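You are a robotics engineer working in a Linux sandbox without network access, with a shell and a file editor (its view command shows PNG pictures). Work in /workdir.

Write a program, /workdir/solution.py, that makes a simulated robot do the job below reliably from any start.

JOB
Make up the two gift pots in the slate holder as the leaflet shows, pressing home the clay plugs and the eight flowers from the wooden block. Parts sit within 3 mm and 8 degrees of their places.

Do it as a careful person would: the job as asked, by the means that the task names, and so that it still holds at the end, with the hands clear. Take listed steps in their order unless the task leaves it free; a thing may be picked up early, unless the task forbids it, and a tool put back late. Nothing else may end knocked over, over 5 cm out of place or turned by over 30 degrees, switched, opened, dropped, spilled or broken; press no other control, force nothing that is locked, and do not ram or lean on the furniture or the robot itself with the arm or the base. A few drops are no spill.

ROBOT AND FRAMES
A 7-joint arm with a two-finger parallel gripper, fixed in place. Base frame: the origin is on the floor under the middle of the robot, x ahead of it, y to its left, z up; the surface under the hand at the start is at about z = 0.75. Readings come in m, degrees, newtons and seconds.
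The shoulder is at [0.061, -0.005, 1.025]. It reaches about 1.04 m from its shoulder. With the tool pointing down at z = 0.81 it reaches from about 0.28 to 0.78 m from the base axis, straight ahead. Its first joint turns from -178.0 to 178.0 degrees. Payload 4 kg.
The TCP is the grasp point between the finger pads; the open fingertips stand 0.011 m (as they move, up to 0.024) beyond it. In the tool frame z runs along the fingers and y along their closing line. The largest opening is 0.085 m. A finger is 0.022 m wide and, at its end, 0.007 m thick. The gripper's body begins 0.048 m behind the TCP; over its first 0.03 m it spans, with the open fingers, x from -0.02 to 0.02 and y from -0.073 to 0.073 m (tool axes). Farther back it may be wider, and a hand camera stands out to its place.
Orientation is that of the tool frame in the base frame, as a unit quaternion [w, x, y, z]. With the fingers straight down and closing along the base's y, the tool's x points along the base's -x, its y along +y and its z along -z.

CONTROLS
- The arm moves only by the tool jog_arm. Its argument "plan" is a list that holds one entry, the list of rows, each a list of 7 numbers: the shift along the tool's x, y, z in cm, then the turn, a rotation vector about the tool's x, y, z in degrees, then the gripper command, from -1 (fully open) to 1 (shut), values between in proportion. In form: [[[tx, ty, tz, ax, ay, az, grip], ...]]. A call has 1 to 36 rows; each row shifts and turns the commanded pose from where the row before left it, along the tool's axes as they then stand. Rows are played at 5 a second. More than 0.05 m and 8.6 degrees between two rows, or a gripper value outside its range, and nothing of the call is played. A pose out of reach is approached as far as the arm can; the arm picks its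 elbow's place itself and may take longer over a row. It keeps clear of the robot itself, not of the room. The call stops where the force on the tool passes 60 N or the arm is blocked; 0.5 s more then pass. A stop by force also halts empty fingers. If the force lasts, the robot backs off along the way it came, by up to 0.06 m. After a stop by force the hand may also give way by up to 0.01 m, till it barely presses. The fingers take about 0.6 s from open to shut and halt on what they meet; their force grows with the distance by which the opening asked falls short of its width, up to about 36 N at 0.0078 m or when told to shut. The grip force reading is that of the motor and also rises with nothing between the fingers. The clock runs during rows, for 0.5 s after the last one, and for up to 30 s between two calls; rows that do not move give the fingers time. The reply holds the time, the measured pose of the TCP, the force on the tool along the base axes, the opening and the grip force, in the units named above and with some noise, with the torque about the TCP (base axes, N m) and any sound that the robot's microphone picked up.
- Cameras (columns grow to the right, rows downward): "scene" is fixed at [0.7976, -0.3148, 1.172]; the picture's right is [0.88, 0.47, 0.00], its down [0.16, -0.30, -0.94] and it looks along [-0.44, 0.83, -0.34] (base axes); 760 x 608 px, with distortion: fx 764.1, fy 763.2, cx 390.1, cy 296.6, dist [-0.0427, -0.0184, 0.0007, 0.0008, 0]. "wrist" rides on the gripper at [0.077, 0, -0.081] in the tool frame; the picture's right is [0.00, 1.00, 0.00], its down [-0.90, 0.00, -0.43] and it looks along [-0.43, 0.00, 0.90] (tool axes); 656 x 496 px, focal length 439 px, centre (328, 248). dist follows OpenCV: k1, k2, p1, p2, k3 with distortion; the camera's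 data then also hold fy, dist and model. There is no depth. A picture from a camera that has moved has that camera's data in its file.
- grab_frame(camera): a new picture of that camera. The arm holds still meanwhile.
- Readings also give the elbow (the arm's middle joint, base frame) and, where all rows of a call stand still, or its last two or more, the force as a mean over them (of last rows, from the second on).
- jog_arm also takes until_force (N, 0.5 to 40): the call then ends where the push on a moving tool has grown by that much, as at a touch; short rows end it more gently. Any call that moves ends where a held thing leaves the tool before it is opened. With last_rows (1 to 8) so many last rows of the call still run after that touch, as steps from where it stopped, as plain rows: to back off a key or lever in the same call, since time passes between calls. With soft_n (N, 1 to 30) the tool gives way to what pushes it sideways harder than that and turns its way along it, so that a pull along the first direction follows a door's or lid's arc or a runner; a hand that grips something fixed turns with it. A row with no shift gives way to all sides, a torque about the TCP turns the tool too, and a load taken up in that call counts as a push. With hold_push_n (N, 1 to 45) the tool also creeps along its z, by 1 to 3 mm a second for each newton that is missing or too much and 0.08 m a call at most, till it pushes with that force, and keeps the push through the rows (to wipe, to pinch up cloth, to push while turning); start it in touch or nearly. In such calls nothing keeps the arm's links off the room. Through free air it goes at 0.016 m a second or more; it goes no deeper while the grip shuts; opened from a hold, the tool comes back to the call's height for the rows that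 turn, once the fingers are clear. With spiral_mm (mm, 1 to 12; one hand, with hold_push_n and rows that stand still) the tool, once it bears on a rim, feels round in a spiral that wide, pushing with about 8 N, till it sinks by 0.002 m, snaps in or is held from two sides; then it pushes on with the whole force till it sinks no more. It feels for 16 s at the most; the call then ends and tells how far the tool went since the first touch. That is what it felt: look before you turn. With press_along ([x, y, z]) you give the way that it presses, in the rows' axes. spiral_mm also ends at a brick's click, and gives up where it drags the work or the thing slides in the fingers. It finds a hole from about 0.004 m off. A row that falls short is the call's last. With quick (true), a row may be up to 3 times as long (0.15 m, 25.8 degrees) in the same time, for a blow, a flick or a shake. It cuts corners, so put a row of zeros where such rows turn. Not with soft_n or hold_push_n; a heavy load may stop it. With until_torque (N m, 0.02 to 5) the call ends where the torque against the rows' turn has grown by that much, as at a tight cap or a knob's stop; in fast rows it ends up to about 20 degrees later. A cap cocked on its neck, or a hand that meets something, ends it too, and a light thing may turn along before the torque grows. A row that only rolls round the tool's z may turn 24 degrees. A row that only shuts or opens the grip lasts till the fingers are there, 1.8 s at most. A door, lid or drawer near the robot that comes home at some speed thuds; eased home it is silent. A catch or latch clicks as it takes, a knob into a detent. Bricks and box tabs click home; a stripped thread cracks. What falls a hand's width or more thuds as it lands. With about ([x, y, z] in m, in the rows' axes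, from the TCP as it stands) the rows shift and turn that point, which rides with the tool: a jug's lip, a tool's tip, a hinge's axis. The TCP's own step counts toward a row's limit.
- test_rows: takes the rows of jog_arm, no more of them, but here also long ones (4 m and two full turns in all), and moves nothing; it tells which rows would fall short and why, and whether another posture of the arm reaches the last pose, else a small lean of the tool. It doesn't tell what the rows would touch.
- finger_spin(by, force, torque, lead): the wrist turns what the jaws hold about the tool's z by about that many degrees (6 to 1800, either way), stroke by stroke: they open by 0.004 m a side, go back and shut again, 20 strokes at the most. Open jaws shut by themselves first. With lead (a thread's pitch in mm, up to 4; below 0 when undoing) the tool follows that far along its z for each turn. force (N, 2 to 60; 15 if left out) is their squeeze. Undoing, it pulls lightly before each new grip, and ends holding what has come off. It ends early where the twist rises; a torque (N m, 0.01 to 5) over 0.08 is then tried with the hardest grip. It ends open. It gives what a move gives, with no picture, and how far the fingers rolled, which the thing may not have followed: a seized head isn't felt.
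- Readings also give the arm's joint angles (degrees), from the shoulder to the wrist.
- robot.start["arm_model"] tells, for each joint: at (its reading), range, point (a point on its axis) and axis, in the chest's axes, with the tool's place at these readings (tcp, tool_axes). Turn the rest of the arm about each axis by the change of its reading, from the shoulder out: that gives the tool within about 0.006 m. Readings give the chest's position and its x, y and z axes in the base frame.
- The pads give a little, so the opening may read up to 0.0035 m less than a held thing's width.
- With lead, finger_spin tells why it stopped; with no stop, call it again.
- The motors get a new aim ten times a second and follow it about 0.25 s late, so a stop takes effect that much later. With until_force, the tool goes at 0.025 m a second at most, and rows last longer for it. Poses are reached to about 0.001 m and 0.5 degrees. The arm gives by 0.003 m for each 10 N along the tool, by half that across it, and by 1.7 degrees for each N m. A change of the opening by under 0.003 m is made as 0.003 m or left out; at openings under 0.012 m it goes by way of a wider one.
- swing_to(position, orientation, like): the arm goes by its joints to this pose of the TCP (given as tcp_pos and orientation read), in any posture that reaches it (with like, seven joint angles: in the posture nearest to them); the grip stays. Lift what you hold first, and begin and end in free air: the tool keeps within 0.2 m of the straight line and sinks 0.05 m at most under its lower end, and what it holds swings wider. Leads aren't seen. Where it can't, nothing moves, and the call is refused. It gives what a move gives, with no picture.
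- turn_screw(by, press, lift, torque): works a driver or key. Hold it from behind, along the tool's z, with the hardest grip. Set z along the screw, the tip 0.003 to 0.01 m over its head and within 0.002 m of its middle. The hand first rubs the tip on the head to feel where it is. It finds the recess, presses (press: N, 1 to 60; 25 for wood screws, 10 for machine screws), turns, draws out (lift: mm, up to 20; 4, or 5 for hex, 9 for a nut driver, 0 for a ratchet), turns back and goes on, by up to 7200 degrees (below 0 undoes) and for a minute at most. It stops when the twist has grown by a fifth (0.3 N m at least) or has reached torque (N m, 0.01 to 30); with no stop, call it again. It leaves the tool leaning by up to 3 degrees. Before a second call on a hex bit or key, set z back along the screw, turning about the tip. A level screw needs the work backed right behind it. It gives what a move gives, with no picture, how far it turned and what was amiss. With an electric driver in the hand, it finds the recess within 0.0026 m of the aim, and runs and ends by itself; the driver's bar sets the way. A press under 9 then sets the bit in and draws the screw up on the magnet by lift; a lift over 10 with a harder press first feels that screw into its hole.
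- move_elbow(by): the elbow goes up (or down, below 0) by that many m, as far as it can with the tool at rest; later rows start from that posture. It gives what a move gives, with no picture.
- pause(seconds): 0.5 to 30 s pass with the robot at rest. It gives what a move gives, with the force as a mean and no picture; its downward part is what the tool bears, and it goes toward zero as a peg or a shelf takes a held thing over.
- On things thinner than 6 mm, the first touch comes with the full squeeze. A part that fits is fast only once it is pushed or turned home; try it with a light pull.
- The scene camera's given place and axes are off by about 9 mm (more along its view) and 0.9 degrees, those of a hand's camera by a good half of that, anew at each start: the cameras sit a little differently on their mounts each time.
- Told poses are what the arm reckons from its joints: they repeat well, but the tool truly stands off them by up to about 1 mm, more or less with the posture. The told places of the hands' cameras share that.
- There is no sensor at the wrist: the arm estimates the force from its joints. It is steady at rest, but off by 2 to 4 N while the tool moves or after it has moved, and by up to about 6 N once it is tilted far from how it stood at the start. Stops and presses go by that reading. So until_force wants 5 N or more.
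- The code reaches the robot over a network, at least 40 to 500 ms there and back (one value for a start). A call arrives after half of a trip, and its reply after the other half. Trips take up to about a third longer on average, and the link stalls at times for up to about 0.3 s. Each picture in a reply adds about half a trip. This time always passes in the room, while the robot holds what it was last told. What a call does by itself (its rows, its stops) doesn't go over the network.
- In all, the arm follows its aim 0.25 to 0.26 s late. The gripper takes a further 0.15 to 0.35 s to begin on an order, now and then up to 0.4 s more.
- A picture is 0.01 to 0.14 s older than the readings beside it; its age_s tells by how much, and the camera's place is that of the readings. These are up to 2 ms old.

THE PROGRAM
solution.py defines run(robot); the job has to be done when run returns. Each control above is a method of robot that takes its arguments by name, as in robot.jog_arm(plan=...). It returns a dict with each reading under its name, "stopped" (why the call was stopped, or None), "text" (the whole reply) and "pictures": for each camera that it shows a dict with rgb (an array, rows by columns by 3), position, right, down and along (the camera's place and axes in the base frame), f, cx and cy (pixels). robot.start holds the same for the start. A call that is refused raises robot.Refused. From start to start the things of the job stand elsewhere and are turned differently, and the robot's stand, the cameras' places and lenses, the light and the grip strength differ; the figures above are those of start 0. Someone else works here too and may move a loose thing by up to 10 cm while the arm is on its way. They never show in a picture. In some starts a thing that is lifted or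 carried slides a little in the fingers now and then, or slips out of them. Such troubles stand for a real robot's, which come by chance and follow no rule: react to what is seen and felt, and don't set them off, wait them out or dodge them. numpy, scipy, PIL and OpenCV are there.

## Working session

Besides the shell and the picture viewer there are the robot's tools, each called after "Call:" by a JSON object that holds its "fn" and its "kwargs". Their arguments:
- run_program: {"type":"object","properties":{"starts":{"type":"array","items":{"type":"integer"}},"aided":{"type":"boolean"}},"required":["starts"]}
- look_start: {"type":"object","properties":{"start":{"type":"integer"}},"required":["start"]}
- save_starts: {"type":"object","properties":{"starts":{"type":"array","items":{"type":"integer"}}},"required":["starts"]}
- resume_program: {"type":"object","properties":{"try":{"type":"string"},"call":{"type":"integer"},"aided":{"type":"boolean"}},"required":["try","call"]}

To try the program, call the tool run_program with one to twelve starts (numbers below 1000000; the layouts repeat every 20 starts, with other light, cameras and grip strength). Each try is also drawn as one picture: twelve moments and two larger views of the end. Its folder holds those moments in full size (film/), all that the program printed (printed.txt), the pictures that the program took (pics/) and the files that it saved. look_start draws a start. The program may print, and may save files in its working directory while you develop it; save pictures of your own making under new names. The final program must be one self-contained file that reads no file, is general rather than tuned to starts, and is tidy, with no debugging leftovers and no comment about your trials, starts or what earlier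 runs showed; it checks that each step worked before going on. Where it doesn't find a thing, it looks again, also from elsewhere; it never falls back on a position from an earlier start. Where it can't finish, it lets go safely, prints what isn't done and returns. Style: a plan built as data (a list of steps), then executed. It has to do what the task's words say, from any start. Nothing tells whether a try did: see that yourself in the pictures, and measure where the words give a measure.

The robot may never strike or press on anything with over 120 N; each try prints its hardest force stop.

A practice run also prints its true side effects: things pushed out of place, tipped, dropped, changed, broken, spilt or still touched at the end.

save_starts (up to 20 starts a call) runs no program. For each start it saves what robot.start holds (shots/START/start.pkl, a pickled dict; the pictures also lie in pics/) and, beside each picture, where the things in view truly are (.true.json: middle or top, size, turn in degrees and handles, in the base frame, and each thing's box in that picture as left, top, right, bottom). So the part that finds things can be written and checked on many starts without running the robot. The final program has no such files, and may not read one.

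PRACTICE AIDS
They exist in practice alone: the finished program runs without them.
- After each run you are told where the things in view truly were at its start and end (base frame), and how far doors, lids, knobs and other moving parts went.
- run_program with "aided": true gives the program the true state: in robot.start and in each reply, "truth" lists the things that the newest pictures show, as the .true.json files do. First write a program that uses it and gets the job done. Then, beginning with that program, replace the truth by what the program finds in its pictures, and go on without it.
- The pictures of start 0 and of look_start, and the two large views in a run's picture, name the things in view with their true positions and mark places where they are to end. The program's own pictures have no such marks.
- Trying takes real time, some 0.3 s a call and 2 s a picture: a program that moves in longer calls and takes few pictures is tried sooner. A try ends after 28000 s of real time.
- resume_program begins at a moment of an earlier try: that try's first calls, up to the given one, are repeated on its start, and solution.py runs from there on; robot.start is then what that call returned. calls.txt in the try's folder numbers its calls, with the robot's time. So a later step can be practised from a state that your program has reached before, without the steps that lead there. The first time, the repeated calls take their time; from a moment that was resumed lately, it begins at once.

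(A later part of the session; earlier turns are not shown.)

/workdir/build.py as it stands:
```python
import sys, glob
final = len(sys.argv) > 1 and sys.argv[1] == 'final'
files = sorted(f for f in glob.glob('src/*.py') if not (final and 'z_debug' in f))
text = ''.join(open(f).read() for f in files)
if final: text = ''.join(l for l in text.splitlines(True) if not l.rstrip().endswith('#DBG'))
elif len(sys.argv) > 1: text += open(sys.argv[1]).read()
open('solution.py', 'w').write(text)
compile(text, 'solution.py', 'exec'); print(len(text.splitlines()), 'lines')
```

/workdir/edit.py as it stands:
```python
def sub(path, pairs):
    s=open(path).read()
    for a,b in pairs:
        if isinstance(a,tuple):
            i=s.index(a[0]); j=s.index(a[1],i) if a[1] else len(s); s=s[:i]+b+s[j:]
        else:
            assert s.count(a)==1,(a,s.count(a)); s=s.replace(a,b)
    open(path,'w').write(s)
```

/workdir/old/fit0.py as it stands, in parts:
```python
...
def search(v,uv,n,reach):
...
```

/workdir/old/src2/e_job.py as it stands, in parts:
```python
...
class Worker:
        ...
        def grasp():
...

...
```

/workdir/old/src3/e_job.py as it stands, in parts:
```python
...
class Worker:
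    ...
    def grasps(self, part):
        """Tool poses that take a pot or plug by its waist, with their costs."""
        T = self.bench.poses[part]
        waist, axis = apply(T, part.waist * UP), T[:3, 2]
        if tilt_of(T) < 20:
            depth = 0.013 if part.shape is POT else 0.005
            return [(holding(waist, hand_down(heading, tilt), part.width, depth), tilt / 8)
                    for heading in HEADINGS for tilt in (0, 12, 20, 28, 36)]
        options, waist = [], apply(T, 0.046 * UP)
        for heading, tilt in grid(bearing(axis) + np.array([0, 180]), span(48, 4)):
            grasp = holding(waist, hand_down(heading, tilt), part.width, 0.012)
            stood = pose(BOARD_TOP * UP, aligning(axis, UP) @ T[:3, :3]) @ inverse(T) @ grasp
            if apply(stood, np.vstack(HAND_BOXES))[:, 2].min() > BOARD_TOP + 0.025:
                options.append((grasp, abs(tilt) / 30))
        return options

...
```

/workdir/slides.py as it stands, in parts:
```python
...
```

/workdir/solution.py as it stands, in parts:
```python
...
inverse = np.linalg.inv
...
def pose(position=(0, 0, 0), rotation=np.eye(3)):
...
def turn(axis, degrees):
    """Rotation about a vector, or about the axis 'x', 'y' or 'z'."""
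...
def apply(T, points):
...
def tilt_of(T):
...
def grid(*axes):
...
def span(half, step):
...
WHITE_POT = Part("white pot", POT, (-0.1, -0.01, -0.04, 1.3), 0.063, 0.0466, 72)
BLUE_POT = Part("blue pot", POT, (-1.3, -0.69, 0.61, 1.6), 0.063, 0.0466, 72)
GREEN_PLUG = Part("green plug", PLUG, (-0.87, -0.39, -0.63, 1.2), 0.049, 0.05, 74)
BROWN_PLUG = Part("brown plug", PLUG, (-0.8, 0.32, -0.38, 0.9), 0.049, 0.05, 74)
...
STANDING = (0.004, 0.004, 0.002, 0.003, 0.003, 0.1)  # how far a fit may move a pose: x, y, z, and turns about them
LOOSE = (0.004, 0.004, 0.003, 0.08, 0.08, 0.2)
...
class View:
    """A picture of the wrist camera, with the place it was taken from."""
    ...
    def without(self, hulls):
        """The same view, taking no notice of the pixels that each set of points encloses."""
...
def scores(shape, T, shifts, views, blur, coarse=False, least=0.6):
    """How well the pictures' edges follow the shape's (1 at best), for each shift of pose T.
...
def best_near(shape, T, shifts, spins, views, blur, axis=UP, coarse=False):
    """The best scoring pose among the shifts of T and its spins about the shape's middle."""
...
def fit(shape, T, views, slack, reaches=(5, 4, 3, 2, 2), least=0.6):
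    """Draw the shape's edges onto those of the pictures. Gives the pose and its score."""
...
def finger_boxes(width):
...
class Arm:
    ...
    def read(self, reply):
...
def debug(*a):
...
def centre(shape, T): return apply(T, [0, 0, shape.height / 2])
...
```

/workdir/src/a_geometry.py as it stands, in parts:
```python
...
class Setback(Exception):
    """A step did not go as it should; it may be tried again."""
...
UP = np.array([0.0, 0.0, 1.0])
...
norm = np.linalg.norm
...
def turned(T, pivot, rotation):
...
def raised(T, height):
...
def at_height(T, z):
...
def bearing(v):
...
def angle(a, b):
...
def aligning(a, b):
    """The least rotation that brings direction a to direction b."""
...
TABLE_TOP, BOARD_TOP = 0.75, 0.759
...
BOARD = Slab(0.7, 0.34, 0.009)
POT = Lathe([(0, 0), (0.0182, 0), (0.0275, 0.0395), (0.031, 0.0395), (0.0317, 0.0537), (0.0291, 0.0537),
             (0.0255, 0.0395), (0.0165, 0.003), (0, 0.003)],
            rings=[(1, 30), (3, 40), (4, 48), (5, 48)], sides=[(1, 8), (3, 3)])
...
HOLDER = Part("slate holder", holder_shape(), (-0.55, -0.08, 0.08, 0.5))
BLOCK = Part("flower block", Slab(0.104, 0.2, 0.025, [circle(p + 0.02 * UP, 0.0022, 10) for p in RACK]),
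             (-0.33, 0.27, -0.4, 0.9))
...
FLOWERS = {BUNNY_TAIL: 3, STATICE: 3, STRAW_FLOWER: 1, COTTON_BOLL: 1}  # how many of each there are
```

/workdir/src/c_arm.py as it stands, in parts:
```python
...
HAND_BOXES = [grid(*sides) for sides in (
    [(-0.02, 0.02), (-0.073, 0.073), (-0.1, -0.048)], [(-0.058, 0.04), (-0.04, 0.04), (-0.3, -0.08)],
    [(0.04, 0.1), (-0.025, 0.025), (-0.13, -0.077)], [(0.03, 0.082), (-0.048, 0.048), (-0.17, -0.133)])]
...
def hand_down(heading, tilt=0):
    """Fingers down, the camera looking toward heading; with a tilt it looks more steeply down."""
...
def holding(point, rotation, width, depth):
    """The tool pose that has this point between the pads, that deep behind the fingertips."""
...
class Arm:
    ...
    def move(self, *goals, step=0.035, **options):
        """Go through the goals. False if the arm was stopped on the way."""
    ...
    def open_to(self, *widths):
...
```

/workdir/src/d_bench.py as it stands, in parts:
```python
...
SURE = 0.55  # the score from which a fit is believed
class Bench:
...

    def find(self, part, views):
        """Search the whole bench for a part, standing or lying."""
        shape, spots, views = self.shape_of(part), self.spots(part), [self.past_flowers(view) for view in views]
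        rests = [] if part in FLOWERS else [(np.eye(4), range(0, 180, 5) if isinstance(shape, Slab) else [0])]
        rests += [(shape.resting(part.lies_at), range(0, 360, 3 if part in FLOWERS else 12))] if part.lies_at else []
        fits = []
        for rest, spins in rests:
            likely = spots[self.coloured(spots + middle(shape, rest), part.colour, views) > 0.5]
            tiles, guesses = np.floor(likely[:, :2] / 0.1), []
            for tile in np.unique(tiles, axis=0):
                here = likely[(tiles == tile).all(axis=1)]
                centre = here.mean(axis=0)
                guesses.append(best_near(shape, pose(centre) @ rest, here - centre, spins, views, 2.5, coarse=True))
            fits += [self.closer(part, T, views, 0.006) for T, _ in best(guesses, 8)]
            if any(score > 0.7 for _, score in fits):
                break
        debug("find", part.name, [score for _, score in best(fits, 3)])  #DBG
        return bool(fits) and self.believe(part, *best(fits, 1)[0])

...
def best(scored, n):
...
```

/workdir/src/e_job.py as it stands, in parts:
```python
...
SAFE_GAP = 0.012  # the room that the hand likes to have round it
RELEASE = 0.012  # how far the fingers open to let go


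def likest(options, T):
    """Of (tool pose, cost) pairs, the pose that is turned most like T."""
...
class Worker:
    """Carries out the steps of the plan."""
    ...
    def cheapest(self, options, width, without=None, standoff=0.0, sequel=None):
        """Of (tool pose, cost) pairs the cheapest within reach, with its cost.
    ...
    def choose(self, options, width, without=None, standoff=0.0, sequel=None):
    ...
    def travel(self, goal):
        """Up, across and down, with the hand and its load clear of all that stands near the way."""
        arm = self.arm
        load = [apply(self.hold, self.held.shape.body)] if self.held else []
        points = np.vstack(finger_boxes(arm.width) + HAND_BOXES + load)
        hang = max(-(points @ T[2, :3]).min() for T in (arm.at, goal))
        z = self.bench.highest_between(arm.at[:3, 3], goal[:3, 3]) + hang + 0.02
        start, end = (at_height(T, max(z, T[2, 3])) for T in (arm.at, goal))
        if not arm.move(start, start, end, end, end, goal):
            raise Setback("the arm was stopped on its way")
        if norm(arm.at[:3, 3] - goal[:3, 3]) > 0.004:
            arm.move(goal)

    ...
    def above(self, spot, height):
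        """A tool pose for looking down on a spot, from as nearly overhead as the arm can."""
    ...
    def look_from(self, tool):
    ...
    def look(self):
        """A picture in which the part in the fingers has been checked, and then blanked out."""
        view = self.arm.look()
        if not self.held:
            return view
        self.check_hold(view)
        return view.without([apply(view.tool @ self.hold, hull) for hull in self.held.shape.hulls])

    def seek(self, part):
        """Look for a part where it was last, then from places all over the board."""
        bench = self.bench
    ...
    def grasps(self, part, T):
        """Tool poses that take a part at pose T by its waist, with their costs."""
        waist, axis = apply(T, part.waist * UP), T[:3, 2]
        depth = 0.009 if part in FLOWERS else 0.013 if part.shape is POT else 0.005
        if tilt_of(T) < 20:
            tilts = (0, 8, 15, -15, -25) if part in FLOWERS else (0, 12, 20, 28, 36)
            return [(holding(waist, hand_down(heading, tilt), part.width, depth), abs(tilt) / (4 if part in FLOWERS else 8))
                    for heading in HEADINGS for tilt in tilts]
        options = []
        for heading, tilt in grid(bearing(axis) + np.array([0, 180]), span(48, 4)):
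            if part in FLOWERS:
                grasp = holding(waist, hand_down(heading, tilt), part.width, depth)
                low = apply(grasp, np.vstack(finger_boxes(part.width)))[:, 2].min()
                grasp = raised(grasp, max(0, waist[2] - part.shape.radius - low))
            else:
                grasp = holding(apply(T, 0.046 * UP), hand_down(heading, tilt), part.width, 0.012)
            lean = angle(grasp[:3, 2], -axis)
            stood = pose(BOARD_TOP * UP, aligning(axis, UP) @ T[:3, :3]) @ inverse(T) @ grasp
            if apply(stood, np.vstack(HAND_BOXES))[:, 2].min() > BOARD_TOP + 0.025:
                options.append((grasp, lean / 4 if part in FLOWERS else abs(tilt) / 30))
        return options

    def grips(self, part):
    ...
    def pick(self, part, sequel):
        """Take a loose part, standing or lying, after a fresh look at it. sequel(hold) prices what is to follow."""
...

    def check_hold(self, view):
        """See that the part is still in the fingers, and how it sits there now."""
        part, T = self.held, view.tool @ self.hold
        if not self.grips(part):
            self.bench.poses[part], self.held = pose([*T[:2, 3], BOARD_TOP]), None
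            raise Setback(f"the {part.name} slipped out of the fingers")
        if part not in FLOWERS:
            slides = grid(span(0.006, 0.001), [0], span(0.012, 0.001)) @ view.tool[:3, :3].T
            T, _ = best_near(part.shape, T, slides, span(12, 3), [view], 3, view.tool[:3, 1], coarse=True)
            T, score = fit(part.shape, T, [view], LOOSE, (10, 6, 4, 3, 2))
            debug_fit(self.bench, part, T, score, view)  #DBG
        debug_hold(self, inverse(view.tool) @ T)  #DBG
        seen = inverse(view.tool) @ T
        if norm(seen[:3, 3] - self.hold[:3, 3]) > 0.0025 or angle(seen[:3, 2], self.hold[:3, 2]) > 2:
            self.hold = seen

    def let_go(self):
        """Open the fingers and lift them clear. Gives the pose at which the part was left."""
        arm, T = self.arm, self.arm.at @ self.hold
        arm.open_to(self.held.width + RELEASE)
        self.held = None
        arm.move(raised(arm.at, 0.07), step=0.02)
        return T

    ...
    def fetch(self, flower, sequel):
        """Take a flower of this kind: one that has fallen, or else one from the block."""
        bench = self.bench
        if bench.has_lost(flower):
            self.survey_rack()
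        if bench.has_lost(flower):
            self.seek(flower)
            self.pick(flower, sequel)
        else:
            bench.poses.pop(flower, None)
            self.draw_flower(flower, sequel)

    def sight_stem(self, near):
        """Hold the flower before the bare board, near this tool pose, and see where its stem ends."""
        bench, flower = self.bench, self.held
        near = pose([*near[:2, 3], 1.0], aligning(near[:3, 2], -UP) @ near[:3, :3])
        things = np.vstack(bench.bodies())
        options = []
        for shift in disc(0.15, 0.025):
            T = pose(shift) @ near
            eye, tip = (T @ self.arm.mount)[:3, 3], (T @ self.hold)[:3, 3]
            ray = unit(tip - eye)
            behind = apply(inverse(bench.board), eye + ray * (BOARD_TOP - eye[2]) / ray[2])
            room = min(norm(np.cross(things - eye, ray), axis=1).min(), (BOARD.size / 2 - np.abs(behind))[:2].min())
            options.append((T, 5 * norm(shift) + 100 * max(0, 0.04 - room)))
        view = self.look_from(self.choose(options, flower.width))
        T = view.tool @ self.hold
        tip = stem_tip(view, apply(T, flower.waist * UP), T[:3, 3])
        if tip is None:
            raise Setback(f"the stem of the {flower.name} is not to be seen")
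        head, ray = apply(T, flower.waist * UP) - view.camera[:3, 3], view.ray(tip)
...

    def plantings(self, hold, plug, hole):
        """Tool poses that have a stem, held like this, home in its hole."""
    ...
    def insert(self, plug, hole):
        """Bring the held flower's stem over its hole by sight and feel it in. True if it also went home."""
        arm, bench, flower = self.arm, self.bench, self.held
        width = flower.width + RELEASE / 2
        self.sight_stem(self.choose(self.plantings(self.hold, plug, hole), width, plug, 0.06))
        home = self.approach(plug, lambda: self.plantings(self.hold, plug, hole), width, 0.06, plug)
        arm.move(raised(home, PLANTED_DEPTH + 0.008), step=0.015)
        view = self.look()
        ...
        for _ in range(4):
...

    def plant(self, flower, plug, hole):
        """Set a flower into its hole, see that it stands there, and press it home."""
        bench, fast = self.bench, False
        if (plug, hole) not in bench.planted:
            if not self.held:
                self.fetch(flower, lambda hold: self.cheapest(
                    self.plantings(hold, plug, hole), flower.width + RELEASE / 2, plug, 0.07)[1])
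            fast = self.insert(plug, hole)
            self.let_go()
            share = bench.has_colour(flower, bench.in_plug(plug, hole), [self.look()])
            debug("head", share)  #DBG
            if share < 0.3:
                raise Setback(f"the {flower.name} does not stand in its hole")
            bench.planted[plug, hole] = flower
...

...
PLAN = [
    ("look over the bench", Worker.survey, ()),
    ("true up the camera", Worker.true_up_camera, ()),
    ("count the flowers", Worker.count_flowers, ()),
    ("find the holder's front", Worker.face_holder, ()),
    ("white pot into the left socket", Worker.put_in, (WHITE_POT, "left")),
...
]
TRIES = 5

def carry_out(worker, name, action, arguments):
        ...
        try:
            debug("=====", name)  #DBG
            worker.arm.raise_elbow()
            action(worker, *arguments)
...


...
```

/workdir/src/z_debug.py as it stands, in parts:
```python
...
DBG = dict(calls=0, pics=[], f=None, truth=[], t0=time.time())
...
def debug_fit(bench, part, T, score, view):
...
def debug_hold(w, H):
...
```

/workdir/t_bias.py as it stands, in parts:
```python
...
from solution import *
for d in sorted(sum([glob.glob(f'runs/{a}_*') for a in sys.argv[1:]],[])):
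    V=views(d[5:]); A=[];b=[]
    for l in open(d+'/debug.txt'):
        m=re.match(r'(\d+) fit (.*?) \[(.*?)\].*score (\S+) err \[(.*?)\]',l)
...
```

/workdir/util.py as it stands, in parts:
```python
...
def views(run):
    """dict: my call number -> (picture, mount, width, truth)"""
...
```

```bash
cd /workdir; python3 build.py; cat > t_hold.py <<'E'
import sys,re,glob
from solution import *
from util import views
import solution
solution.debug=lambda *a:None
rng=np.random.default_rng(0)
parts={p.name:p for p in (WHITE_POT,BLUE_POT,GREEN_PLUG,BROWN_PLUG)}
for d in sorted(sum([glob.glob(f'runs/{a}') for a in sys.argv[1:]],[])):
    V=views(d[5:])
    lines=open(d+'/debug.txt').read().split('\n')
    for i,l in enumerate(lines):
        m=re.match(r'(\d+) hold (\w+ p\w+) \[(.*?)\] change \[(.*?)\] (\S+) truth in hand \[(.*?)\] mine \[(.*?)\] tilt (\d+)',l)
        if not m: continue
        n=int(m.group(1)); part=parts[m.group(2)]
        p,mount,width,truth=V[n]; view=View(p,mount); view=view.without([apply(view.tool,b) for b in finger_boxes(width)])
        foot=(np.array(m.group(3).split(),float)-np.array(m.group(4).split(),float))/1000
        yaw=float(re.search(r'yaw (\S+)',lines[i-1]).group(1))
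        T=pose(apply(view.tool,foot),turn('z',yaw))
        if int(m.group(8))>20: continue
        s0=scores(part.shape,T,np.zeros((1,3)),[view],0.5)[0]
        T1,s1=fit(part.shape,T,[view],STANDING,(4,3,2,2))
        slides = grid(span(0.006, 0.001), [0], span(0.012, 0.001)) @ view.tool[:3, :3].T
        T2, _ = best_near(part.shape, T, slides, span(12, 3), [view], 3, view.tool[:3, 1], coarse=True)
        T2, s2 = fit(part.shape, T2, [view], LOOSE, (10, 6, 4, 3, 2))
        tr=np.array(m.group(6).split(),float)
        f=lambda T:np.round(apply(inverse(view.tool),centre(part.shape,T))*1000-tr,1)
        print(d[5:],n,part.name[:7],'lean %.0f'%(180-tilt_of(view.tool)),'tt',m.group(8),'| prior %.2f'%s0,f(T),'| rigid %.2f'%s1,f(T1),'| loose %.2f'%s2,f(T2),'%.1f'%tilt_of(T2))
E
python3 t_hold.py '020*' '019*' 2>&1 | cut -c1-200
```

```text
1318 lines
019_start68 20 white p lean 0 tt 1 | prior 0.16 [1.  0.8 2.1] | rigid 0.42 [0.4 1.1 1.6] | loose 0.63 [-0.6  0.4  1.6] 1.0
019_start68 35 blue po lean 0 tt 0 | prior 0.54 [-0.6  0.   2. ] | rigid 0.74 [-1.  -0.2  1.6] | loose 0.74 [-1.  -0.2  1.5] 0.2
019_start68 50 green p lean 0 tt 0 | prior 0.50 [-0.4  0.7  2.1] | rigid 0.60 [-1.3  0.8  2.3] | loose 0.62 [-1.3  0.8  2.3] 0.3
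019_start68 77 brown p lean 0 tt 0 | prior 0.57 [-0.4  0.2  1.6] | rigid 0.59 [-1.   0.2  1.8] | loose 0.60 [-0.9  0.3  1.7] 0.5
019_start69 20 white p lean 0 tt 0 | prior 0.06 [0.8 0.5 6. ] | rigid 0.08 [0.4 0.4 6.7] | loose 0.65 [-0.5  0.5  0.5] 0.4
019_start69 35 blue po lean 12 tt 0 | prior 0.35 [0.4 0.2 0.5] | rigid 0.72 [-0.6 -0.   0.5] | loose 0.66 [ 0.3  0.  -2.8] 1.2
019_start69 50 green p lean 0 tt 0 | prior 0.30 [0.5 0.1 0.2] | rigid 0.56 [-0.5  0.4  0.3] | loose 0.57 [-0.8  0.3  0.6] 0.6
019_start69 79 brown p lean 0 tt 0 | prior 0.37 [0.  0.5 0.7] | rigid 0.56 [-1.   0.4  1. ] | loose 0.58 [-1.1  0.3  1.1] 0.4
019_start70 22 white p lean 0 tt 0 | prior 0.29 [0.4 0.4 1.7] | rigid 0.46 [0.8 0.5 0.7] | loose 0.71 [-0.8  0.4  1.7] 0.5
019_start70 41 blue po lean 0 tt 0 | prior 0.34 [0.6 0.6 1. ] | rigid 0.47 [ 0.9  0.7 -0.1] | loose 0.70 [-0.6  0.6  0.8] 0.3
019_start70 56 green p lean 0 tt 0 | prior 0.28 [-0.4  0.1  1.4] | rigid 0.59 [-1.6  0.2  1.3] | loose 0.59 [-1.7  0.2  1.4] 0.3
019_start70 86 brown p lean 0 tt 0 | prior 0.21 [1.  0.4 0.7] | rigid 0.57 [-0.4  0.6  0.7] | loose 0.62 [-0.8  0.6  1. ] 0.7
019_start71 22 white p lean 0 tt 0 | prior 0.45 [0.7 0.7 0.9] | rigid 0.51 [0.3 0.9 1.1] | loose 0.65 [-0.4  0.5  1. ] 0.6
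019_start71 37 blue po lean 12 tt 0 | prior 0.56 [-0.6 -0.1  1.4] | rigid 0.79 [-1.  -0.3  1. ] | loose 0.62 [-3.  -0.1  2.2] 4.1
019_start71 52 green p lean 0 tt 0 | prior 0.24 [1.2 0.4 0.6] | rigid 0.64 [-0.3  0.6  0.4] | loose 0.66 [-0.3  0.6  0.4] 0.2
019_start71 82 brown p lean 0 tt 0 | prior 0.32 [0.9 0.2 1.3] | rigid 0.69 [-0.3  0.3  1.1] | loose 0.70 [-0.4  0.3  1.2] 0.2
019_start72 20 white p lean 64 tt 0 | prior 0.49 [-0.4  0.2  1.1] | rigid 0.74 [-0.8  0.2  0.8] | loose 0.75 [-0.6 -0.   0.3] 1.1
019_start72 33 white p lean 1 tt 0 | prior 0.62 [0.6 0.4 1. ] | rigid 0.73 [0.1 0.3 1. ] | loose 0.74 [0.3 0.3 0.9] 0.3
019_start72 48 blue po lean 12 tt 0 | prior 0.65 [0.4 0.1 1.3] | rigid 0.73 [ 0.3 -0.2  1.2] | loose 0.73 [-0.  -0.2  1.4] 0.5
019_start72 63 green p lean 0 tt 0 | prior 0.50 [0.2 0.  1.2] | rigid 0.62 [-0.5 -0.1  1. ] | loose 0.63 [-0.6 -0.1  1.2] 0.7
019_start72 93 brown p lean 0 tt 0 | prior 0.56 [0.4 0.2 0.4] | rigid 0.61 [0.  0.4 0.4] | loose 0.60 [0.1 0.3 0.4] 0.9
019_start74 20 white p lean 0 tt 0 | prior 0.16 [ 0.9 -0.4  0.3] | rigid 0.51 [-0.2 -0.4  0.5] | loose 0.69 [-0.5 -0.3 -0.1] 0.6
019_start74 35 blue po lean 12 tt 1 | prior 0.14 [ 0.1 -0.4  5.4] | rigid 0.17 [0.5 0.1 4.8] | loose 0.70 [-0.6 -0.3  0.8] 0.8
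019_start74 50 green p lean 0 tt 0 | prior 0.40 [ 0.2 -0.5  0.6] | rigid 0.60 [-0.8 -0.4  0.6] | loose 0.60 [-0.8 -0.5  0.6] 0.2
019_start74 80 brown p lean 0 tt 0 | prior 0.14 [1.3 0.1 1.1] | rigid 0.22 [1.1 0.3 0.9] | loose 0.65 [-0.5 -0.3  0.9] 1.1
019_start75 20 white p lean 64 tt 1 | prior 0.58 [-0.   1.   0.2] | rigid 0.82 [-0.7  0.5  0.5] | loose 0.81 [-0.7  0.3  0.6] 0.8
019_start75 33 white p lean 0 tt 0 | prior 0.24 [1.5 0.8 1.3] | rigid 0.48 [1.1 0.9 0.9] | loose 0.68 [-0.1  0.9  1.2] 0.4
019_start75 48 blue po lean 0 tt 0 | prior 0.28 [0.8 0.8 1.1] | rigid 0.50 [ 1.6  0.7 -0.9] | loose 0.74 [-0.4  0.8  0.6] 0.1
019_start75 63 green p lean 1 tt 1 | prior 0.46 [ 0.1  0.5 -0.4] | rigid 0.59 [-1.4  0.3  0.5] | loose 0.61 [-1.6  0.4  1.1] 1.0
019_start75 91 brown p lean 0 tt 0 | prior 0.26 [1.3 0.4 0.9] | rigid 0.65 [-0.2  0.3  0.8] | loose 0.65 [-0.2  0.3  0.9] 0.5
019_start76 24 white p lean 0 tt 0 | prior 0.64 [ 0.6 -0.   0.6] | rigid 0.69 [ 0.4 -0.1  0.4] | loose 0.70 [ 0.4 -0.1  0.4] 0.2
019_start76 39 blue po lean 12 tt 1 | prior 0.16 [-0.1  1.2  6.1] | rigid 0.19 [-0.9  1.7  6.7] | loose 0.73 [0.1 1.  0.3] 0.7
019_start76 54 green p lean 0 tt 0 | prior 0.58 [-0.   0.   0.2] | rigid 0.66 [-0.2  0.3 -0.2] | loose 0.67 [-0.2  0.2 -0.2] 0.2
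019_start76 84 brown p lean 0 tt 0 | prior 0.08 [-0.1 -0.7 -2.6] | rigid 0.27 [ 2.1 -0.8 -3.8] | loose 0.66 [ 0.3 -0.6  0.5] 0.7
019_start77 22 white p lean 0 tt 0 | prior 0.51 [0.3 0.1 1.3] | rigid 0.73 [-0.   0.1  0.5] | loose 0.73 [0.1 0.1 0.5] 0.1
019_start77 37 blue po lean 12 tt 0 | prior 0.65 [-0.8 -0.2  1.1] | rigid 0.79 [-0.8 -0.2  0.6] | loose 0.73 [-0.2 -0.5 -2.5] 1.5
019_start77 52 green p lean 0 tt 0 | prior 0.59 [-0.3  0.5  1.9] | rigid 0.56 [-0.5  0.4  1.5] | loose 0.59 [-0.5  0.5  1.5] 0.5
019_start77 81 brown p lean 0 tt 0 | prior 0.49 [-1.   0.3  1.3] | rigid 0.59 [-1.3  0.3  1.1] | loose 0.59 [-1.1  0.3  1. ] 0.3
019_start78 20 white p lean 0 tt 0 | prior 0.12 [ 2.5 -0.5  1.6] | rigid 0.19 [ 3.  -0.5  0.7] | loose 0.65 [-0.1 -0.6  0.8] 0.6
019_start78 35 blue po lean 0 tt 0 | prior 0.12 [ 3.3 -0.2  2.2] | rigid 0.12 [ 2.8 -0.   2.7] | loose 0.73 [ 0.1 -0.2  0.8] 0.5
019_start78 50 green p lean 0 tt 0 | prior -0.01 [ 2.4 -0.4  2.1] | rigid 0.05 [ 2.5 -0.8  2.8] | loose 0.65 [-0.8 -0.2  1.8] 0.3
019_start78 80 brown p lean 0 tt 0 | prior -0.01 [2.7 0.3 1.6] | rigid -0.01 [2.5 0.4 2.5] | loose 0.69 [-0.4  0.2  1.4] 0.4
019_start79 22 white p lean 0 tt 0 | prior 0.31 [0.3 0.3 0.7] | rigid 0.46 [ 1.   0.5 -0.9] | loose 0.72 [-1.3  0.3  0.8] 0.3
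019_start79 37 blue po lean 0 tt 0 | prior 0.30 [-0.2 -1.   1.6] | rigid 0.43 [ 0.7 -1.2 -0.1] | loose 0.72 [-1.4 -1.1  1.1] 0.3
019_start79 52 green p lean 0 tt 0 | prior 0.20 [0.8 0.  0.6] | rigid 0.61 [-0.9 -0.1  0.5] | loose 0.63 [-1.1 -0.2  0.6] 0.4
019_start79 80 brown p lean 0 tt 0 | prior 0.28 [0.4 0.8 1.5] | rigid 0.64 [-1.   1.   1.5] | loose 0.66 [-1.   0.9  1.4] 0.3
019_start80 20 white p lean 64 tt 1 | prior 0.85 [-0.7 -0.4  0.9] | rigid 0.85 [-0.6 -0.6  0.8] | loose 0.85 [-0.7 -0.8  1.1] 0.6
019_start80 33 white p lean 0 tt 0 | prior 0.54 [0.3 0.2 0.2] | rigid 0.66 [-0.1  0.   0. ] | loose 0.67 [-0.1  0.1  0.1] 0.2
019_start80 52 blue po lean 0 tt 0 | prior 0.49 [-0.3 -0.1  0.9] | rigid 0.79 [-0.9 -0.1  0.7] | loose 0.79 [-0.8 -0.1  0.7] 0.1
020_start80 24 white p lean 64 tt 0 | prior 0.86 [-1.1 -0.2  0.8] | rigid 0.86 [-1.  -0.1  0.7] | loose 0.86 [-1.  -0.2  0.6] 0.4
020_start80 37 white p lean 1 tt 0 | prior 0.48 [-0.1 -0.6 -0. ] | rigid 0.66 [-0.1 -0.7  0.6] | loose 0.67 [-0.1 -0.7  0.3] 0.3
020_start80 52 blue po lean 12 tt 0 | prior 0.72 [-0.4 -0.7  1. ] | rigid 0.77 [-0.5 -1.1  1.1] | loose 0.75 [-0.1 -1.   1.1] 0.7
020_start80 79 green p lean 0 tt 0 | prior 0.53 [ 0.4 -0.5  0.2] | rigid 0.58 [-0.2 -0.7  0.2] | loose 0.58 [-0.2 -0.7  0.3] 0.1
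020_start80 110 brown p lean 20 tt 0 | prior 0.64 [-0.6 -0.8 -0.5] | rigid 0.72 [-0.7 -0.7 -0.1] | loose 0.60 [-4.4 -0.8  0.4] 7.0
020_start80 115 brown p lean 30 tt 9 | prior 0.61 [-4.  -0.2  0.7] | rigid 0.65 [-4.4 -0.2  0.8] | loose 0.70 [-0.8 -0.2  0.9] 7.4
```

```bash
cd /workdir; cp -r src old/src4; python3 - <<'E'
from edit import sub
sub('src/e_job.py', [
('''        if not arm.move(start, start, end, end, end, goal):
            raise Setback("the arm was stopped on its way")
''','''        if not arm.move(start, start, end, end, end, goal):
            self.check_grip()
            raise Setback("the arm was stopped on its way")
'''),
(('    def check_hold(self, view):','    def let_go(self):'),
'''    def check_grip(self):
        """If the held part has gone, note where it may have landed."""
        part = self.held
        if part and not self.grips(part):
            self.bench.poses[part], self.held = pose([*self.arm.at[:2, 3], BOARD_TOP]), None
            raise Setback(f"the {part.name} slipped out of the fingers")

    def check_hold(self, view):
        """See whether a pot or plug has slid in the fingers."""
        shape, T = self.held.shape, view.tool @ self.hold
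        slides = grid(span(0.006, 0.001), [0], span(0.012, 0.001)) @ view.tool[:3, :3].T
        slid, _ = best_near(shape, T, slides, span(12, 3), [view], 3, view.tool[:3, 1], coarse=True)
        (seen, score), = best([fit(shape, T, [view], LOOSE), fit(shape, slid, [view], LOOSE, (10, 6, 4, 3, 2))], 1)
        debug_fit(self.bench, self.held, seen, score, view)  #DBG
        debug_hold(self, inverse(view.tool) @ seen)  #DBG
        if score > SURE and (norm(seen[:3, 3] - T[:3, 3]) > 0.0025 or angle(seen[:3, 2], T[:3, 2]) > 2):
            self.hold = inverse(view.tool) @ seen

'''),
('''        view = self.arm.look()
        if not self.held:
            return view
        self.check_hold(view)
''','''        view = self.arm.look()
        self.check_grip()
        if not self.held:
            return view
        if self.held in FLOWERS: debug_hold(self, self.hold)  #DBG
        if self.held not in FLOWERS:
            self.check_hold(view)
'''),
('''                options.append((grasp, lean / 4 if part in FLOWERS else abs(tilt) / 30))
''','''                options.append((grasp, abs(tilt) / 30))
'''),
('''            lean = angle(grasp[:3, 2], -axis)
''',''),
('''            self.seek(flower)
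            self.pick(flower, sequel)
''','''            self.seek(flower)
            self.pick(flower, lambda hold: 0)
'''),
('''    def sight_stem(self, near):''','''    def swivel_stem(self):
        """Bring a stem that sticks out of the fingers into line with them, by bearing its end against the board's edge."""
        arm, bench, flower, hold = self.arm, self.bench, self.held, self.hold
        bend = np.degrees(np.arctan2(-hold[0, 2], -hold[2, 2]))

        def starts():
            options = []
            for spot, out in bench.board_edges():
                for slant in (25, 32, 39, 46):
                    R = hand_down(bearing(out * bend), np.clip(bend, -slant, slant) - bend)
                    options.append((pose(spot + 0.0035 * UP - R @ hold[:3, 3], R), slant / 10 + 5 * norm(spot - spot_)))
            return options

        def arc(start):
            axis, slant = start[:3, 1], bend + np.degrees(np.arcsin(start[2, 0]))
            tip, head = apply(start @ hold, [0 * UP, flower.waist * UP])
            return [turned(turned(start, head, turn(axis, s * bend)), tip, turn(axis, -s * slant)) for s in np.linspace(0, 1, 7)]

        spot_ = arm.at[:3, 3]
        start = self.choose(starts(), flower.width, None, 0.05, lambda T: self.cheapest([(arc(T)[-1], 0)], flower.width)[1])
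        bench.refit_board(self.look_from(self.above(start[:3, 3], 0.3)))
        start = min((T for T, _ in starts()), key=lambda T: norm(T - start))
        off_edge = pose(0.01 * np.sign(bend) * np.cross(start[:3, 1], UP)) @ start
        debug("swivel", bend, start[:3, 3], off_edge[:3, 3], arc(start)[-1][:3, 3], 180 - tilt_of(start))  #DBG
        self.travel(raised(off_edge, 0.02))
        if not arm.move(off_edge, *arc(start), step=0.004):
            self.check_grip()
        self.hold = turned(hold, apply(hold, flower.waist * UP), turn("y", -bend))
        arm.move(raised(arm.at, 0.02))

    def sight_stem(self, near):'''),
('''        width = flower.width + RELEASE / 2
        self.sight_stem(''','''        width = flower.width + RELEASE / 2
        if abs(self.hold[0, 2]) > 0.5:
            self.swivel_stem()
        self.sight_stem('''),
])
sub('src/d_bench.py', [
('''    def find(self, part, views):''','''    def refit_board(self, view):
        self.board = at_height(fit(BOARD, self.board, [view], STANDING, (8, 6, 4, 3, 2))[0], TABLE_TOP)

    def board_edges(self):
        """Points along the foot of the board's edges, each with the direction that leads away from the board."""
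        half, edges = BOARD.size / 2, []
        for i, side in ((0, 1), (0, -1), (1, 1), (1, -1)):
            out, along = side * self.board[:3, i], self.board[:3, 1 - i]
            edges += [(self.board[:3, 3] + half[i] * out + s * along, out) for s in span(half[1 - i] - 0.04, 0.03)]
        return edges

    def find(self, part, views):'''),
])
E
grep -n "def grasps" -A24 src/e_job.py
```

```text
195:    def grasps(self, part, T):
196-        """Tool poses that take a part at pose T by its waist, with their costs."""
197-        waist, axis = apply(T, part.waist * UP), T[:3, 2]
198-        depth = 0.009 if part in FLOWERS else 0.013 if part.shape is POT else 0.005
199-        if tilt_of(T) < 20:
200-            tilts = (0, 8, 15, -15, -25) if part in FLOWERS else (0, 12, 20, 28, 36)
201-            return [(holding(waist, hand_down(heading, tilt), part.width, depth), abs(tilt) / (4 if part in FLOWERS else 8))
202-                    for heading in HEADINGS for tilt in tilts]
203-        options = []
204-        for heading, tilt in grid(bearing(axis) + np.array([0, 180]), span(48, 4)):
205-            if part in FLOWERS:
206-                grasp = holding(waist, hand_down(heading, tilt), part.width, depth)
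207-                low = apply(grasp, np.vstack(finger_boxes(part.width)))[:, 2].min()
208-                grasp = raised(grasp, max(0, waist[2] - part.shape.radius - low))
209-            else:
210-                grasp = holding(apply(T, 0.046 * UP), hand_down(heading, tilt), part.width, 0.012)
211-            stood = pose(BOARD_TOP * UP, aligning(axis, UP) @ T[:3, :3]) @ inverse(T) @ grasp
212-            if apply(stood, np.vstack(HAND_BOXES))[:, 2].min() > BOARD_TOP + 0.025:
213-                options.append((grasp, abs(tilt) / 30))
214-        return options
215-
216-    def grips(self, part):
217-        return abs(self.arm.width - part.width) < 0.0035
218-
219-    def close_on(self, part, T, grasp):
```

```bash
cd /workdir; python3 - <<'E'
from edit import sub
sub('src/e_job.py', [
(('    def grasps(self, part, T):','    def grips(self, part):'),
'''    def grasps(self, part, T):
        """Tool poses that take a part at pose T by its waist, with their costs."""
        waist, axis, options = apply(T, part.waist * UP), T[:3, 2], []
        depth = 0.009 if part in FLOWERS else 0.013 if part.shape is POT else 0.005
        if tilt_of(T) < 20:
            tilts = FLOWER_TILTS if part in FLOWERS else CUP_TILTS
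            return [(holding(waist, hand_down(heading, tilt), part.width, depth), cost)
                    for heading in HEADINGS for tilt, cost in tilts.items()]
        for heading, tilt in grid(bearing(axis) + np.array([0, 180]), span(24 if part in FLOWERS else 48, 4)):
            if part in FLOWERS:
                grasp = holding(waist, hand_down(heading, tilt), part.width, depth)
                lowest = apply(grasp, np.vstack(finger_boxes(part.width)))[:, 2].min()
                options.append((raised(grasp, max(0, waist[2] - part.shape.radius - lowest)), abs(tilt) / 4))
                continue
            grasp = holding(apply(T, 0.046 * UP), hand_down(heading, tilt), part.width, 0.012)
            stood = pose(BOARD_TOP * UP, aligning(axis, UP) @ T[:3, :3]) @ inverse(T) @ grasp
            if apply(stood, np.vstack(HAND_BOXES))[:, 2].min() > BOARD_TOP + 0.025:
                options.append((grasp, abs(tilt) / 30))
        return options

'''),
('''RELEASE = 0.012  # how far the fingers open to let go
''','''RELEASE = 0.012  # how far the fingers open to let go
CUP_TILTS = {tilt: tilt / 8 for tilt in (0, 12, 20, 28, 36)}  # of the hand on an upright pot or plug, with their costs
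FLOWER_TILTS = {tilt: abs(tilt) / 4 for tilt in (0, 8, 15, -15, -25)}
'''),
(('    def swivel_stem(self):','    def sight_stem(self, near):'),
'''    def swivel_stem(self, sequel):
        """Swivel a flower that was picked up lying between the fingers, by bearing its stem's end against the board's edge."""
        arm, bench, flower, hold = self.arm, self.bench, self.held, self.hold
        bend = np.degrees(np.arctan2(-hold[0, 2], -hold[2, 2]))
        holds = {tilt: turned(hold, apply(hold, flower.waist * UP), turn("y", -bend - tilt)) for tilt in FLOWER_TILTS}
        tilt = min(holds, key=lambda tilt: FLOWER_TILTS[tilt] + sequel(holds[tilt]))

        def starts():
            ways = [(spot, hand_down(bearing(out * bend), slant * np.sign(bend) - bend), slant)
                    for spot, out in bench.board_edges() for slant in (25, 32, 39, 46)]
            return [(pose(spot + 0.0035 * UP - R @ hold[:3, 3], R), slant / 10) for spot, R, slant in ways]

        def arc(start):
            axis, slant = start[:3, 1], bend + np.degrees(np.arcsin(start[2, 0]))
            tip, head = apply(start @ hold, [0 * UP, flower.waist * UP])
            return [turned(turned(start, head, turn(axis, s * (bend + tilt))), tip, turn(axis, -s * slant))
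                    for s in np.linspace(0, 1, 7)]

        def price(start):
            return 5 * norm(start[:3, 3] - arm.at[:3, 3]) + self.cheapest([(arc(start)[-1], 0)], flower.width)[1]

        chosen = self.choose(starts(), flower.width, None, 0.05, price)
        bench.refit_board(self.look_from(self.above(chosen[:3, 3], 0.3)))
        start = min((T for T, _ in starts()), key=lambda T: norm(T - chosen))
        off_edge = pose(0.01 * np.sign(bend) * np.cross(start[:3, 1], UP)) @ start
        debug("swivel", bend, tilt, start[:3, 3], off_edge[:3, 3], arc(start)[-1][:3, 3], 180 - tilt_of(start))  #DBG
        self.travel(raised(off_edge, 0.02))
        self.hold = holds[tilt]
        arm.move(off_edge, *arc(start), step=0.004)
        arm.move(raised(arm.at, 0.02))

'''),
('''        if abs(self.hold[0, 2]) > 0.5:
            self.swivel_stem()
''',''),
(('        bench, fast = self.bench, False','            fast = self.insert(plug, hole)'),
'''        bench, fast = self.bench, False

        def price(hold):
            return self.cheapest(self.plantings(hold, plug, hole), flower.width + RELEASE / 2, plug, 0.07)[1]

        if (plug, hole) not in bench.planted:
            if not self.held:
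                self.fetch(flower, price)
            if abs(self.hold[0, 2]) > 0.7:
                self.swivel_stem(price)
'''),
('TRIES = 5','TRIES = 6'),
])
# debug: state dump for resuming
s=open('src/z_debug.py').read()
s+='''
ALL = {p.name: p for p in (HOLDER, BLOCK, WHITE_POT, BLUE_POT, GREEN_PLUG, BROWN_PLUG, *FLOWERS)}
def debug_state(w, name):
    b = w.bench; L = lambda a: None if a is None else np.array(a).tolist()
    S = dict(call=DBG['calls'], step=name, mount=L(w.arm.mount), grip=w.arm.grip, board=L(b.board), grey=L(b.grey), poses={p.name: L(T) for p, T in b.poses.items()},
             seated={p.name: s for p, s in b.seated.items()}, rack={h: f.name for h, f in b.rack.items()}, planted={(p.name, h): f.name for (p, h), f in b.planted.items()},
             held=w.held and w.held.name, hold=L(w.hold))
    with open('states.txt', 'a') as f: print(repr(S), file=f)
def resumed(robot, S):
    w = Worker(robot); b = w.bench; A = lambda a: None if a is None else np.array(a)
    w.arm.mount, w.arm.grip, b.board, b.grey = A(S['mount']), S['grip'], A(S['board']), A(S['grey'])
    b.poses = {ALL[p]: A(T) for p, T in S['poses'].items()}; b.seated = {ALL[p]: s for p, s in S['seated'].items()}
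    b.rack = {h: ALL[f] for h, f in S['rack'].items()}; b.planted = {(ALL[p], h): ALL[f] for (p, h), f in S['planted'].items()}
    w.held, w.hold = ALL.get(S['held']), A(S['hold']); DBG['calls'] = S['call']
    return w, PLAN[[s[0] for s in PLAN].index(S['step']):]
'''
open('src/z_debug.py','w').write(s)
sub('src/e_job.py', [('''            debug("=====", name)  #DBG
''','''            debug("=====", name); debug_state(worker, name)  #DBG
''')])
E
cat > mkexp.py <<'E'
"""mkexp.py run call nsteps [hookfile]: exp.py that resumes the program from a step's beginning"""
import sys,os
run,call,n=sys.argv[1],int(sys.argv[2]),int(sys.argv[3])
S=[l for l in open(f'runs/{run}/states.txt') if eval(l)['call']==call][-1]
hook=open(sys.argv[4]).read() if len(sys.argv)>4 else ''
open('exp.py','w').write(hook+f'''
def run(robot):
    worker, steps = resumed(robot, {S.strip()})
    steps = steps[:{n}]
    while steps and carry_out(worker, *steps[0]):
        steps.pop(0)
    carry_out(worker, "clear the hand", Worker.finish, ())
    print("Not done:", [s[0] for s in steps])
''')
os.system('python3 build.py exp.py')
E
python3 build.py
```

```text
1386 lines
```

Call:
{"fn": "run_program", "kwargs": {"starts": [80], "aided": true}}

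```text
start 80: the program ran to its end; ended at 659 s after 338 calls; force stops 0; side effects: none; picture: runs/023_start80/film.png
truly, at the start (base frame, m): slate pot holder middle [0.554, 0.44, 0.774], turned -6.0 degrees; white gift pot middle [0.122, 0.634, 0.776], turned -173.0 degrees; blue gift pot middle [0.254, 0.657, 0.786], turned 122.0 degrees; green clay plug middle [0.288, 0.454, 0.788], turned -130.0 degrees; wired bunny tail middle [0.569, 0.208, 0.801], turned -44.0 degrees; wired bunny tail middle [0.647, 0.203, 0.801], turned -44.0 degrees; wired bunny tail middle [0.638, 0.281, 0.801], turned -44.0 degrees; wired cotton boll middle [0.715, 0.275, 0.815], turned -43.0 degrees; brown clay plug middle [0.305, 0.754, 0.788], turned 83.0 degrees; wired statice sprig middle [0.613, 0.167, 0.798], turned -44.0 degrees; wired statice sprig middle [0.603, 0.244, 0.798], turned -44.0 degrees; wired statice sprig middle [0.681, 0.239, 0.798], turned -44.0 degrees; wired straw flower middle [0.671, 0.316, 0.814], turned -44.0 degrees; flower block middle [0.642, 0.242, 0.771], turned -44.0 degrees; grey project board middle [0.461, 0.414, 0.754], turned -44.0 degrees
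truly, at the end (base frame, m): slate pot holder middle [0.554, 0.44, 0.774], turned -6.0 degrees; white gift pot middle [0.504, 0.445, 0.796], turned 44.0 degrees; blue gift pot middle [0.608, 0.434, 0.796], turned 88.0 degrees; green clay plug middle [0.504, 0.445, 0.802], turned -129.0 degrees; wired bunny tail middle [0.518, 0.451, 0.854], turned -109.0 degrees; wired bunny tail middle [0.502, 0.431, 0.854], turned 15.0 degrees; wired bunny tail middle [0.493, 0.455, 0.854], turned 43.0 degrees; wired cotton boll middle [0.504, 0.445, 0.869], turned 13.0 degrees; brown clay plug middle [0.608, 0.434, 0.802], turned -6.0 degrees; wired statice sprig middle [0.622, 0.44, 0.851], turned -69.0 degrees; wired statice sprig middle [0.606, 0.419, 0.851], turned 56.0 degrees; wired statice sprig middle [0.596, 0.443, 0.851], turned -30.0 degrees; wired straw flower middle [0.608, 0.434, 0.868], turned -33.0 degrees; grey project board middle [0.461, 0.414, 0.754], turned -44.0 degrees; gift pot pair leaflet middle [0.682, 0.612, 0.883], turned -45.0 degrees; flower block middle [0.642, 0.242, 0.771], turned -43.0 degrees
green plug into the white pot: the fingers did not get the green plug
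Both gift pots are made up.
```

```bash
cd /workdir; python3 slides.py 023; python3 end_check.py 023; grep -n "=====\|choose" runs/023_start80/debug.txt | cut -c1-150 | tail -60; awk '$1>=58 && $1<=72' runs/023_start80/debug.txt | cut -c1-200
```

```text
023_start80 37 white pot into the left socket slid [16.6  0.  11.4] tilt 1
023_start80 green plug into the white pot | 64 SETBACK the fingers did not get the green plug
023_start80 whi 1.8 | blu 2.4 | gre 1.8 -3° | bro 2.4 +0° | bun 1.4 | bun 2.1 | bun 2.9 | sta 2.0 | sta 2.7 | sta 2.4 | cot 1.8 | str 2.4
65:35 choose [0.503  0.4457 0.8231] roll -6.22 lean 0.302 gap 0.0207 cost 0.0586
79:43 ===== blue pot into the right socket
81:44 choose [0.255  0.658  0.8106] roll 1.51 lean 12 gap 0.0551 cost 1.55
89:50 choose [0.6064 0.4345 0.8239] roll 0.739 lean 12 gap 0.0186 cost 0.00796
103:58 ===== green plug into the white pot
105:59 choose [0.2893 0.4557 0.8232] roll -3.28 lean 0.000115 gap 0.0648 cost 0.0317
115:66 ===== green plug into the white pot
117:67 choose [0.2883 0.4535 0.8249] roll -3.28 lean 0.000115 gap 0.0665 cost 0.0178
121:69 choose [0.2707 0.423  1.0529] roll -3.52 lean 25 gap 0.225 cost 0.0179
124:71 choose [0.3705 0.4957 0.8247] roll 2.06 lean 0.000115 gap 0.0451 cost 0.038
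132:77 choose [0.5032 0.4445 0.8432] roll 19.2 lean 0.00554 gap 0.00237 cost 7.33
146:85 ===== press the green plug home
148:86 choose [0.5043 0.4451 0.8558] roll 15 lean 0.000115 gap 0.0167 cost 0.112
167:101 ===== brown plug into the blue pot
169:102 choose [0.3045 0.7513 0.8239] roll 3.03 lean 20 gap 0.0469 cost 2.58
177:108 choose [0.6011 0.4357 0.8448] roll -52.8 lean 19.9 gap 0.00136 cost 11.8
191:116 ===== press the brown plug home
193:117 choose [0.6033 0.4336 0.8548] roll -38.6 lean 10 gap 0.0165 cost 2.76
212:132 ===== bunny tail into the green plug, front
214:133 choose [0.6479 0.2031 0.84  ] roll -19.1 lean 0.000115 gap 0.0183 cost 0.389
223:140 choose [0.5015 0.4284 0.8931] roll -4.52 lean 0.000115 gap 0.0468 cost 0.0952
224:140 choose [0.4765 0.4034 1.    ] roll -4.47 lean 0.000115 gap 0.146 cost 0.272
229:142 choose [0.5032 0.4288 0.8931] roll -4.44 lean 0.389 gap 0.0468 cost 0.0237
250:156 ===== bunny tail into the green plug, back left
252:157 choose [0.6377 0.2804 0.8398] roll 4.11 lean 0.000115 gap 0.0218 cost 1.09
261:164 choose [0.4916 0.4532 0.8925] roll 68.3 lean 0.000115 gap 0.0109 cost 0.898
262:164 choose [0.4666 0.4032 1.    ] roll 69.9 lean 0.000115 gap 0.0908 cost 0.958
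267:166 choose [0.4919 0.454  0.8925] roll 68.2 lean 0.996 gap 0.011 cost 0.556
289:181 ===== bunny tail into the green plug, back right
291:182 choose [0.5697 0.2076 0.84  ] roll 67.8 lean 0.000115 gap 0.0195 cost 4.45
300:189 choose [0.5186 0.4516 0.8927] roll -17.3 lean 0.000115 gap 0.00496 cost 3.46
301:189 choose [0.5186 0.3766 1.    ] roll -12.1 lean 0.000115 gap 0.0945 cost 0.835
306:191 choose [0.5187 0.4513 0.8927] roll -17.3 lean 0.000115 gap 0.00492 cost 3.11
328:206 ===== statice into the brown plug, front
330:207 choose [0.6795 0.2386 0.8383] roll -6.07 lean 8 gap 0.0154 cost 2.2
339:214 choose [0.5965 0.4432 0.8918] roll -0.469 lean 6.53 gap 0.0433 cost 0.028
340:214 choose [0.5715 0.3932 1.    ] roll 1.53 lean 0.000115 gap 0.104 cost 0.323
345:216 choose [0.5963 0.4431 0.8918] roll -0.533 lean 7.42 gap 0.0425 cost 0.0115
366:230 ===== statice into the brown plug, back left
368:231 choose [0.609  0.1655 0.8378] roll -1.78 lean 15 gap 0.0297 cost 4.46
377:238 choose [0.6204 0.4404 0.892 ] roll -44.2 lean 13.4 gap 0.0113 cost 0.574
378:238 choose [0.6204 0.3404 1.    ] roll -37.3 lean 0.000115 gap 0.119 cost 0.864
383:240 choose [0.6202 0.4404 0.892 ] roll -44.2 lean 13.9 gap 0.0113 cost 0.405
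406:256 ===== statice into the brown plug, back right
408:257 choose [0.6015 0.2449 0.8384] roll -39.3 lean 8 gap 0.0307 cost 13.8
417:264 choose [0.6066 0.4192 0.8915] roll 44.8 lean 6.45 gap 0.00125 cost 12.6
418:264 choose [0.5816 0.3942 1.    ] roll 45.2 lean 0.000115 gap 0.0988 cost 0.824
423:266 choose [0.6066 0.4189 0.8915] roll 44.8 lean 7.87 gap 0.00121 cost 12.4
445:281 ===== cotton boll into the green plug, middle
447:282 choose [0.7143 0.2746 0.8692] roll 7.23 lean 8 gap 0.0155 cost 2.97
456:289 choose [0.505  0.4458 0.9218] roll 23.5 lean 6.6 gap 0.00851 cost 1.12
457:289 choose [0.455  0.4208 1.    ] roll 21.7 lean 0.000115 gap 0.0905 cost 0.46
462:291 choose [0.5048 0.4457 0.9218] roll 38.5 lean 7.33 gap 0.00894 cost 1.05
485:307 ===== straw flower into the brown plug, middle
487:308 choose [0.6705 0.3154 0.8676] roll 2.67 lean 8 gap 0.055 cost 2.38
496:315 choose [0.6088 0.4351 0.9214] roll -1.79 lean 6.48 gap 0.0115 cost 0.122
497:315 choose [0.5838 0.3851 1.    ] roll 0.311 lean 0.000115 gap 0.0931 cost 0.292
502:317 choose [0.6087 0.4349 0.9214] roll -1.84 lean 7.21 gap 0.0112 cost 0.177
524:332 ===== clear the hand
529:336 choose [0.5303 0.4142 1.0529] roll 3.62 lean 25 gap 0.119 cost 0.0428
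58   direct 0.933 searched 0.933
58 fit blue pot [0.6074 0.4341 0.7957] yaw -35.8 tilt 0.0 score 0.933 err [0.4 0.1 -0.3] -3.76 0
58 sits blue pot [0.5927 0.0368 1.0886] 0
58 ===== green plug into the white pot
59   jog 160 [602.7 431.3 886. ] F [-0.5 -1.3 0.3] w 71.6 g 0.2 J3 12.2 J7 9.1
59 choose [0.2893 0.4557 0.8232] roll -3.28 lean 0.000115 gap 0.0648 cost 0.0317
60   jog 164 [289.5 456.8 893.1] F [0 -0.6 -0.6] w 71.6 g 0.2 J3 8.1 J7 1.2
61   direct 0.189 searched 0.787
61 fit green plug [0.2883 0.4535 0.7868] yaw -9.7 tilt 0.1 score 0.787 err [0.3 -0.5 -1.2] 0.258 0
62   jog 166 [288.3 453.8 875.3] F [-1 -0.4 0] w 71.6 g 0 J3 7.8 J7 1.3
63   jog 170 [288.6 454.1 824.3] F [0.7 0.2 1.4] w 71.6 g 0 J3 8.2 J7 3
64   jog 172 [288.7 454.1 824.4] F [0.8 0.3 1.3] w 0 g 33.8 J3 8.2 J7 3
64 SETBACK the fingers did not get the green plug
65   jog 174 [288.7 454.1 824.4] F [0.8 0.3 1.3] w 20 g 0.1 J3 8.2 J7 3
66   jog 177 [288.6 453.8 950. ] F [-1.8 -2.1 1.5] w 20 g 0.1 J3 8.4 J7 1
66 ===== green plug into the white pot
67   jog 179 [288.6 453.8 949.8] F [-1.9 -2.1 1.5] w 71.6 g 0.1 J3 8.4 J7 1
67 choose [0.2883 0.4535 0.8249] roll -3.28 lean 0.000115 gap 0.0665 cost 0.0178
68   jog 182 [287.9 453.4 894.9] F [-0.1 -0.3 -0.4] w 71.6 g 0.2 J3 9.3 J7 1.7
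69   direct 0 searched 0
69 fit green plug [0.2877 0.4534 0.7867] yaw -14.4 tilt 0.1 score 0 err [-82.3 -41.6 -1.3] -4.39 0
69 choose [0.2707 0.423  1.0529] roll -3.52 lean 25 gap 0.225 cost 0.0179
70   jog 185 [ 270.7  423.1 1053.1] F [1.8 -2.2 0.8] w 71.6 g 0.1 J3 9.2 J7 -4.1
71 find green plug [0.906 0.905 0]
71 choose [0.3705 0.4957 0.8247] roll 2.06 lean 0.000115 gap 0.0451 cost 0.038
72   jog 189 [371.3 496.1 895.2] F [-1.1 -0.2 -0.2] w 71.6 g 0 J3 9.8 J7 7.4
```

```bash
cd /workdir; cat > hook_drop.py <<'E'

_sight = Worker.sight_stem; _dropped = set(); _rng = np.random.default_rng(SEED)
def _sight_drop(self, near):
    key = len(self.bench.planted)
    if key not in _dropped:
        _dropped.add(key)
        s = _rng.uniform(0.3, 1.0)
        p = (1 - s) * self.arm.at[:3, 3] + s * near[:3, 3] + _rng.normal(0, 0.03, 3)
        self.travel(pose([*p[:2], 1.0], self.arm.at[:3, :3]))
        debug('PRACTICE DROP at', p)
        self.arm.open_to(0.04); self.arm.open_to(0.006)
        self.check_grip()
    return _sight(self, near)
Worker.sight_stem = _sight_drop
E
sed 's/SEED/1/' hook_drop.py > h.py; python3 mkexp.py 023_start80 132 8 h.py
```

```text
1408 lines
```

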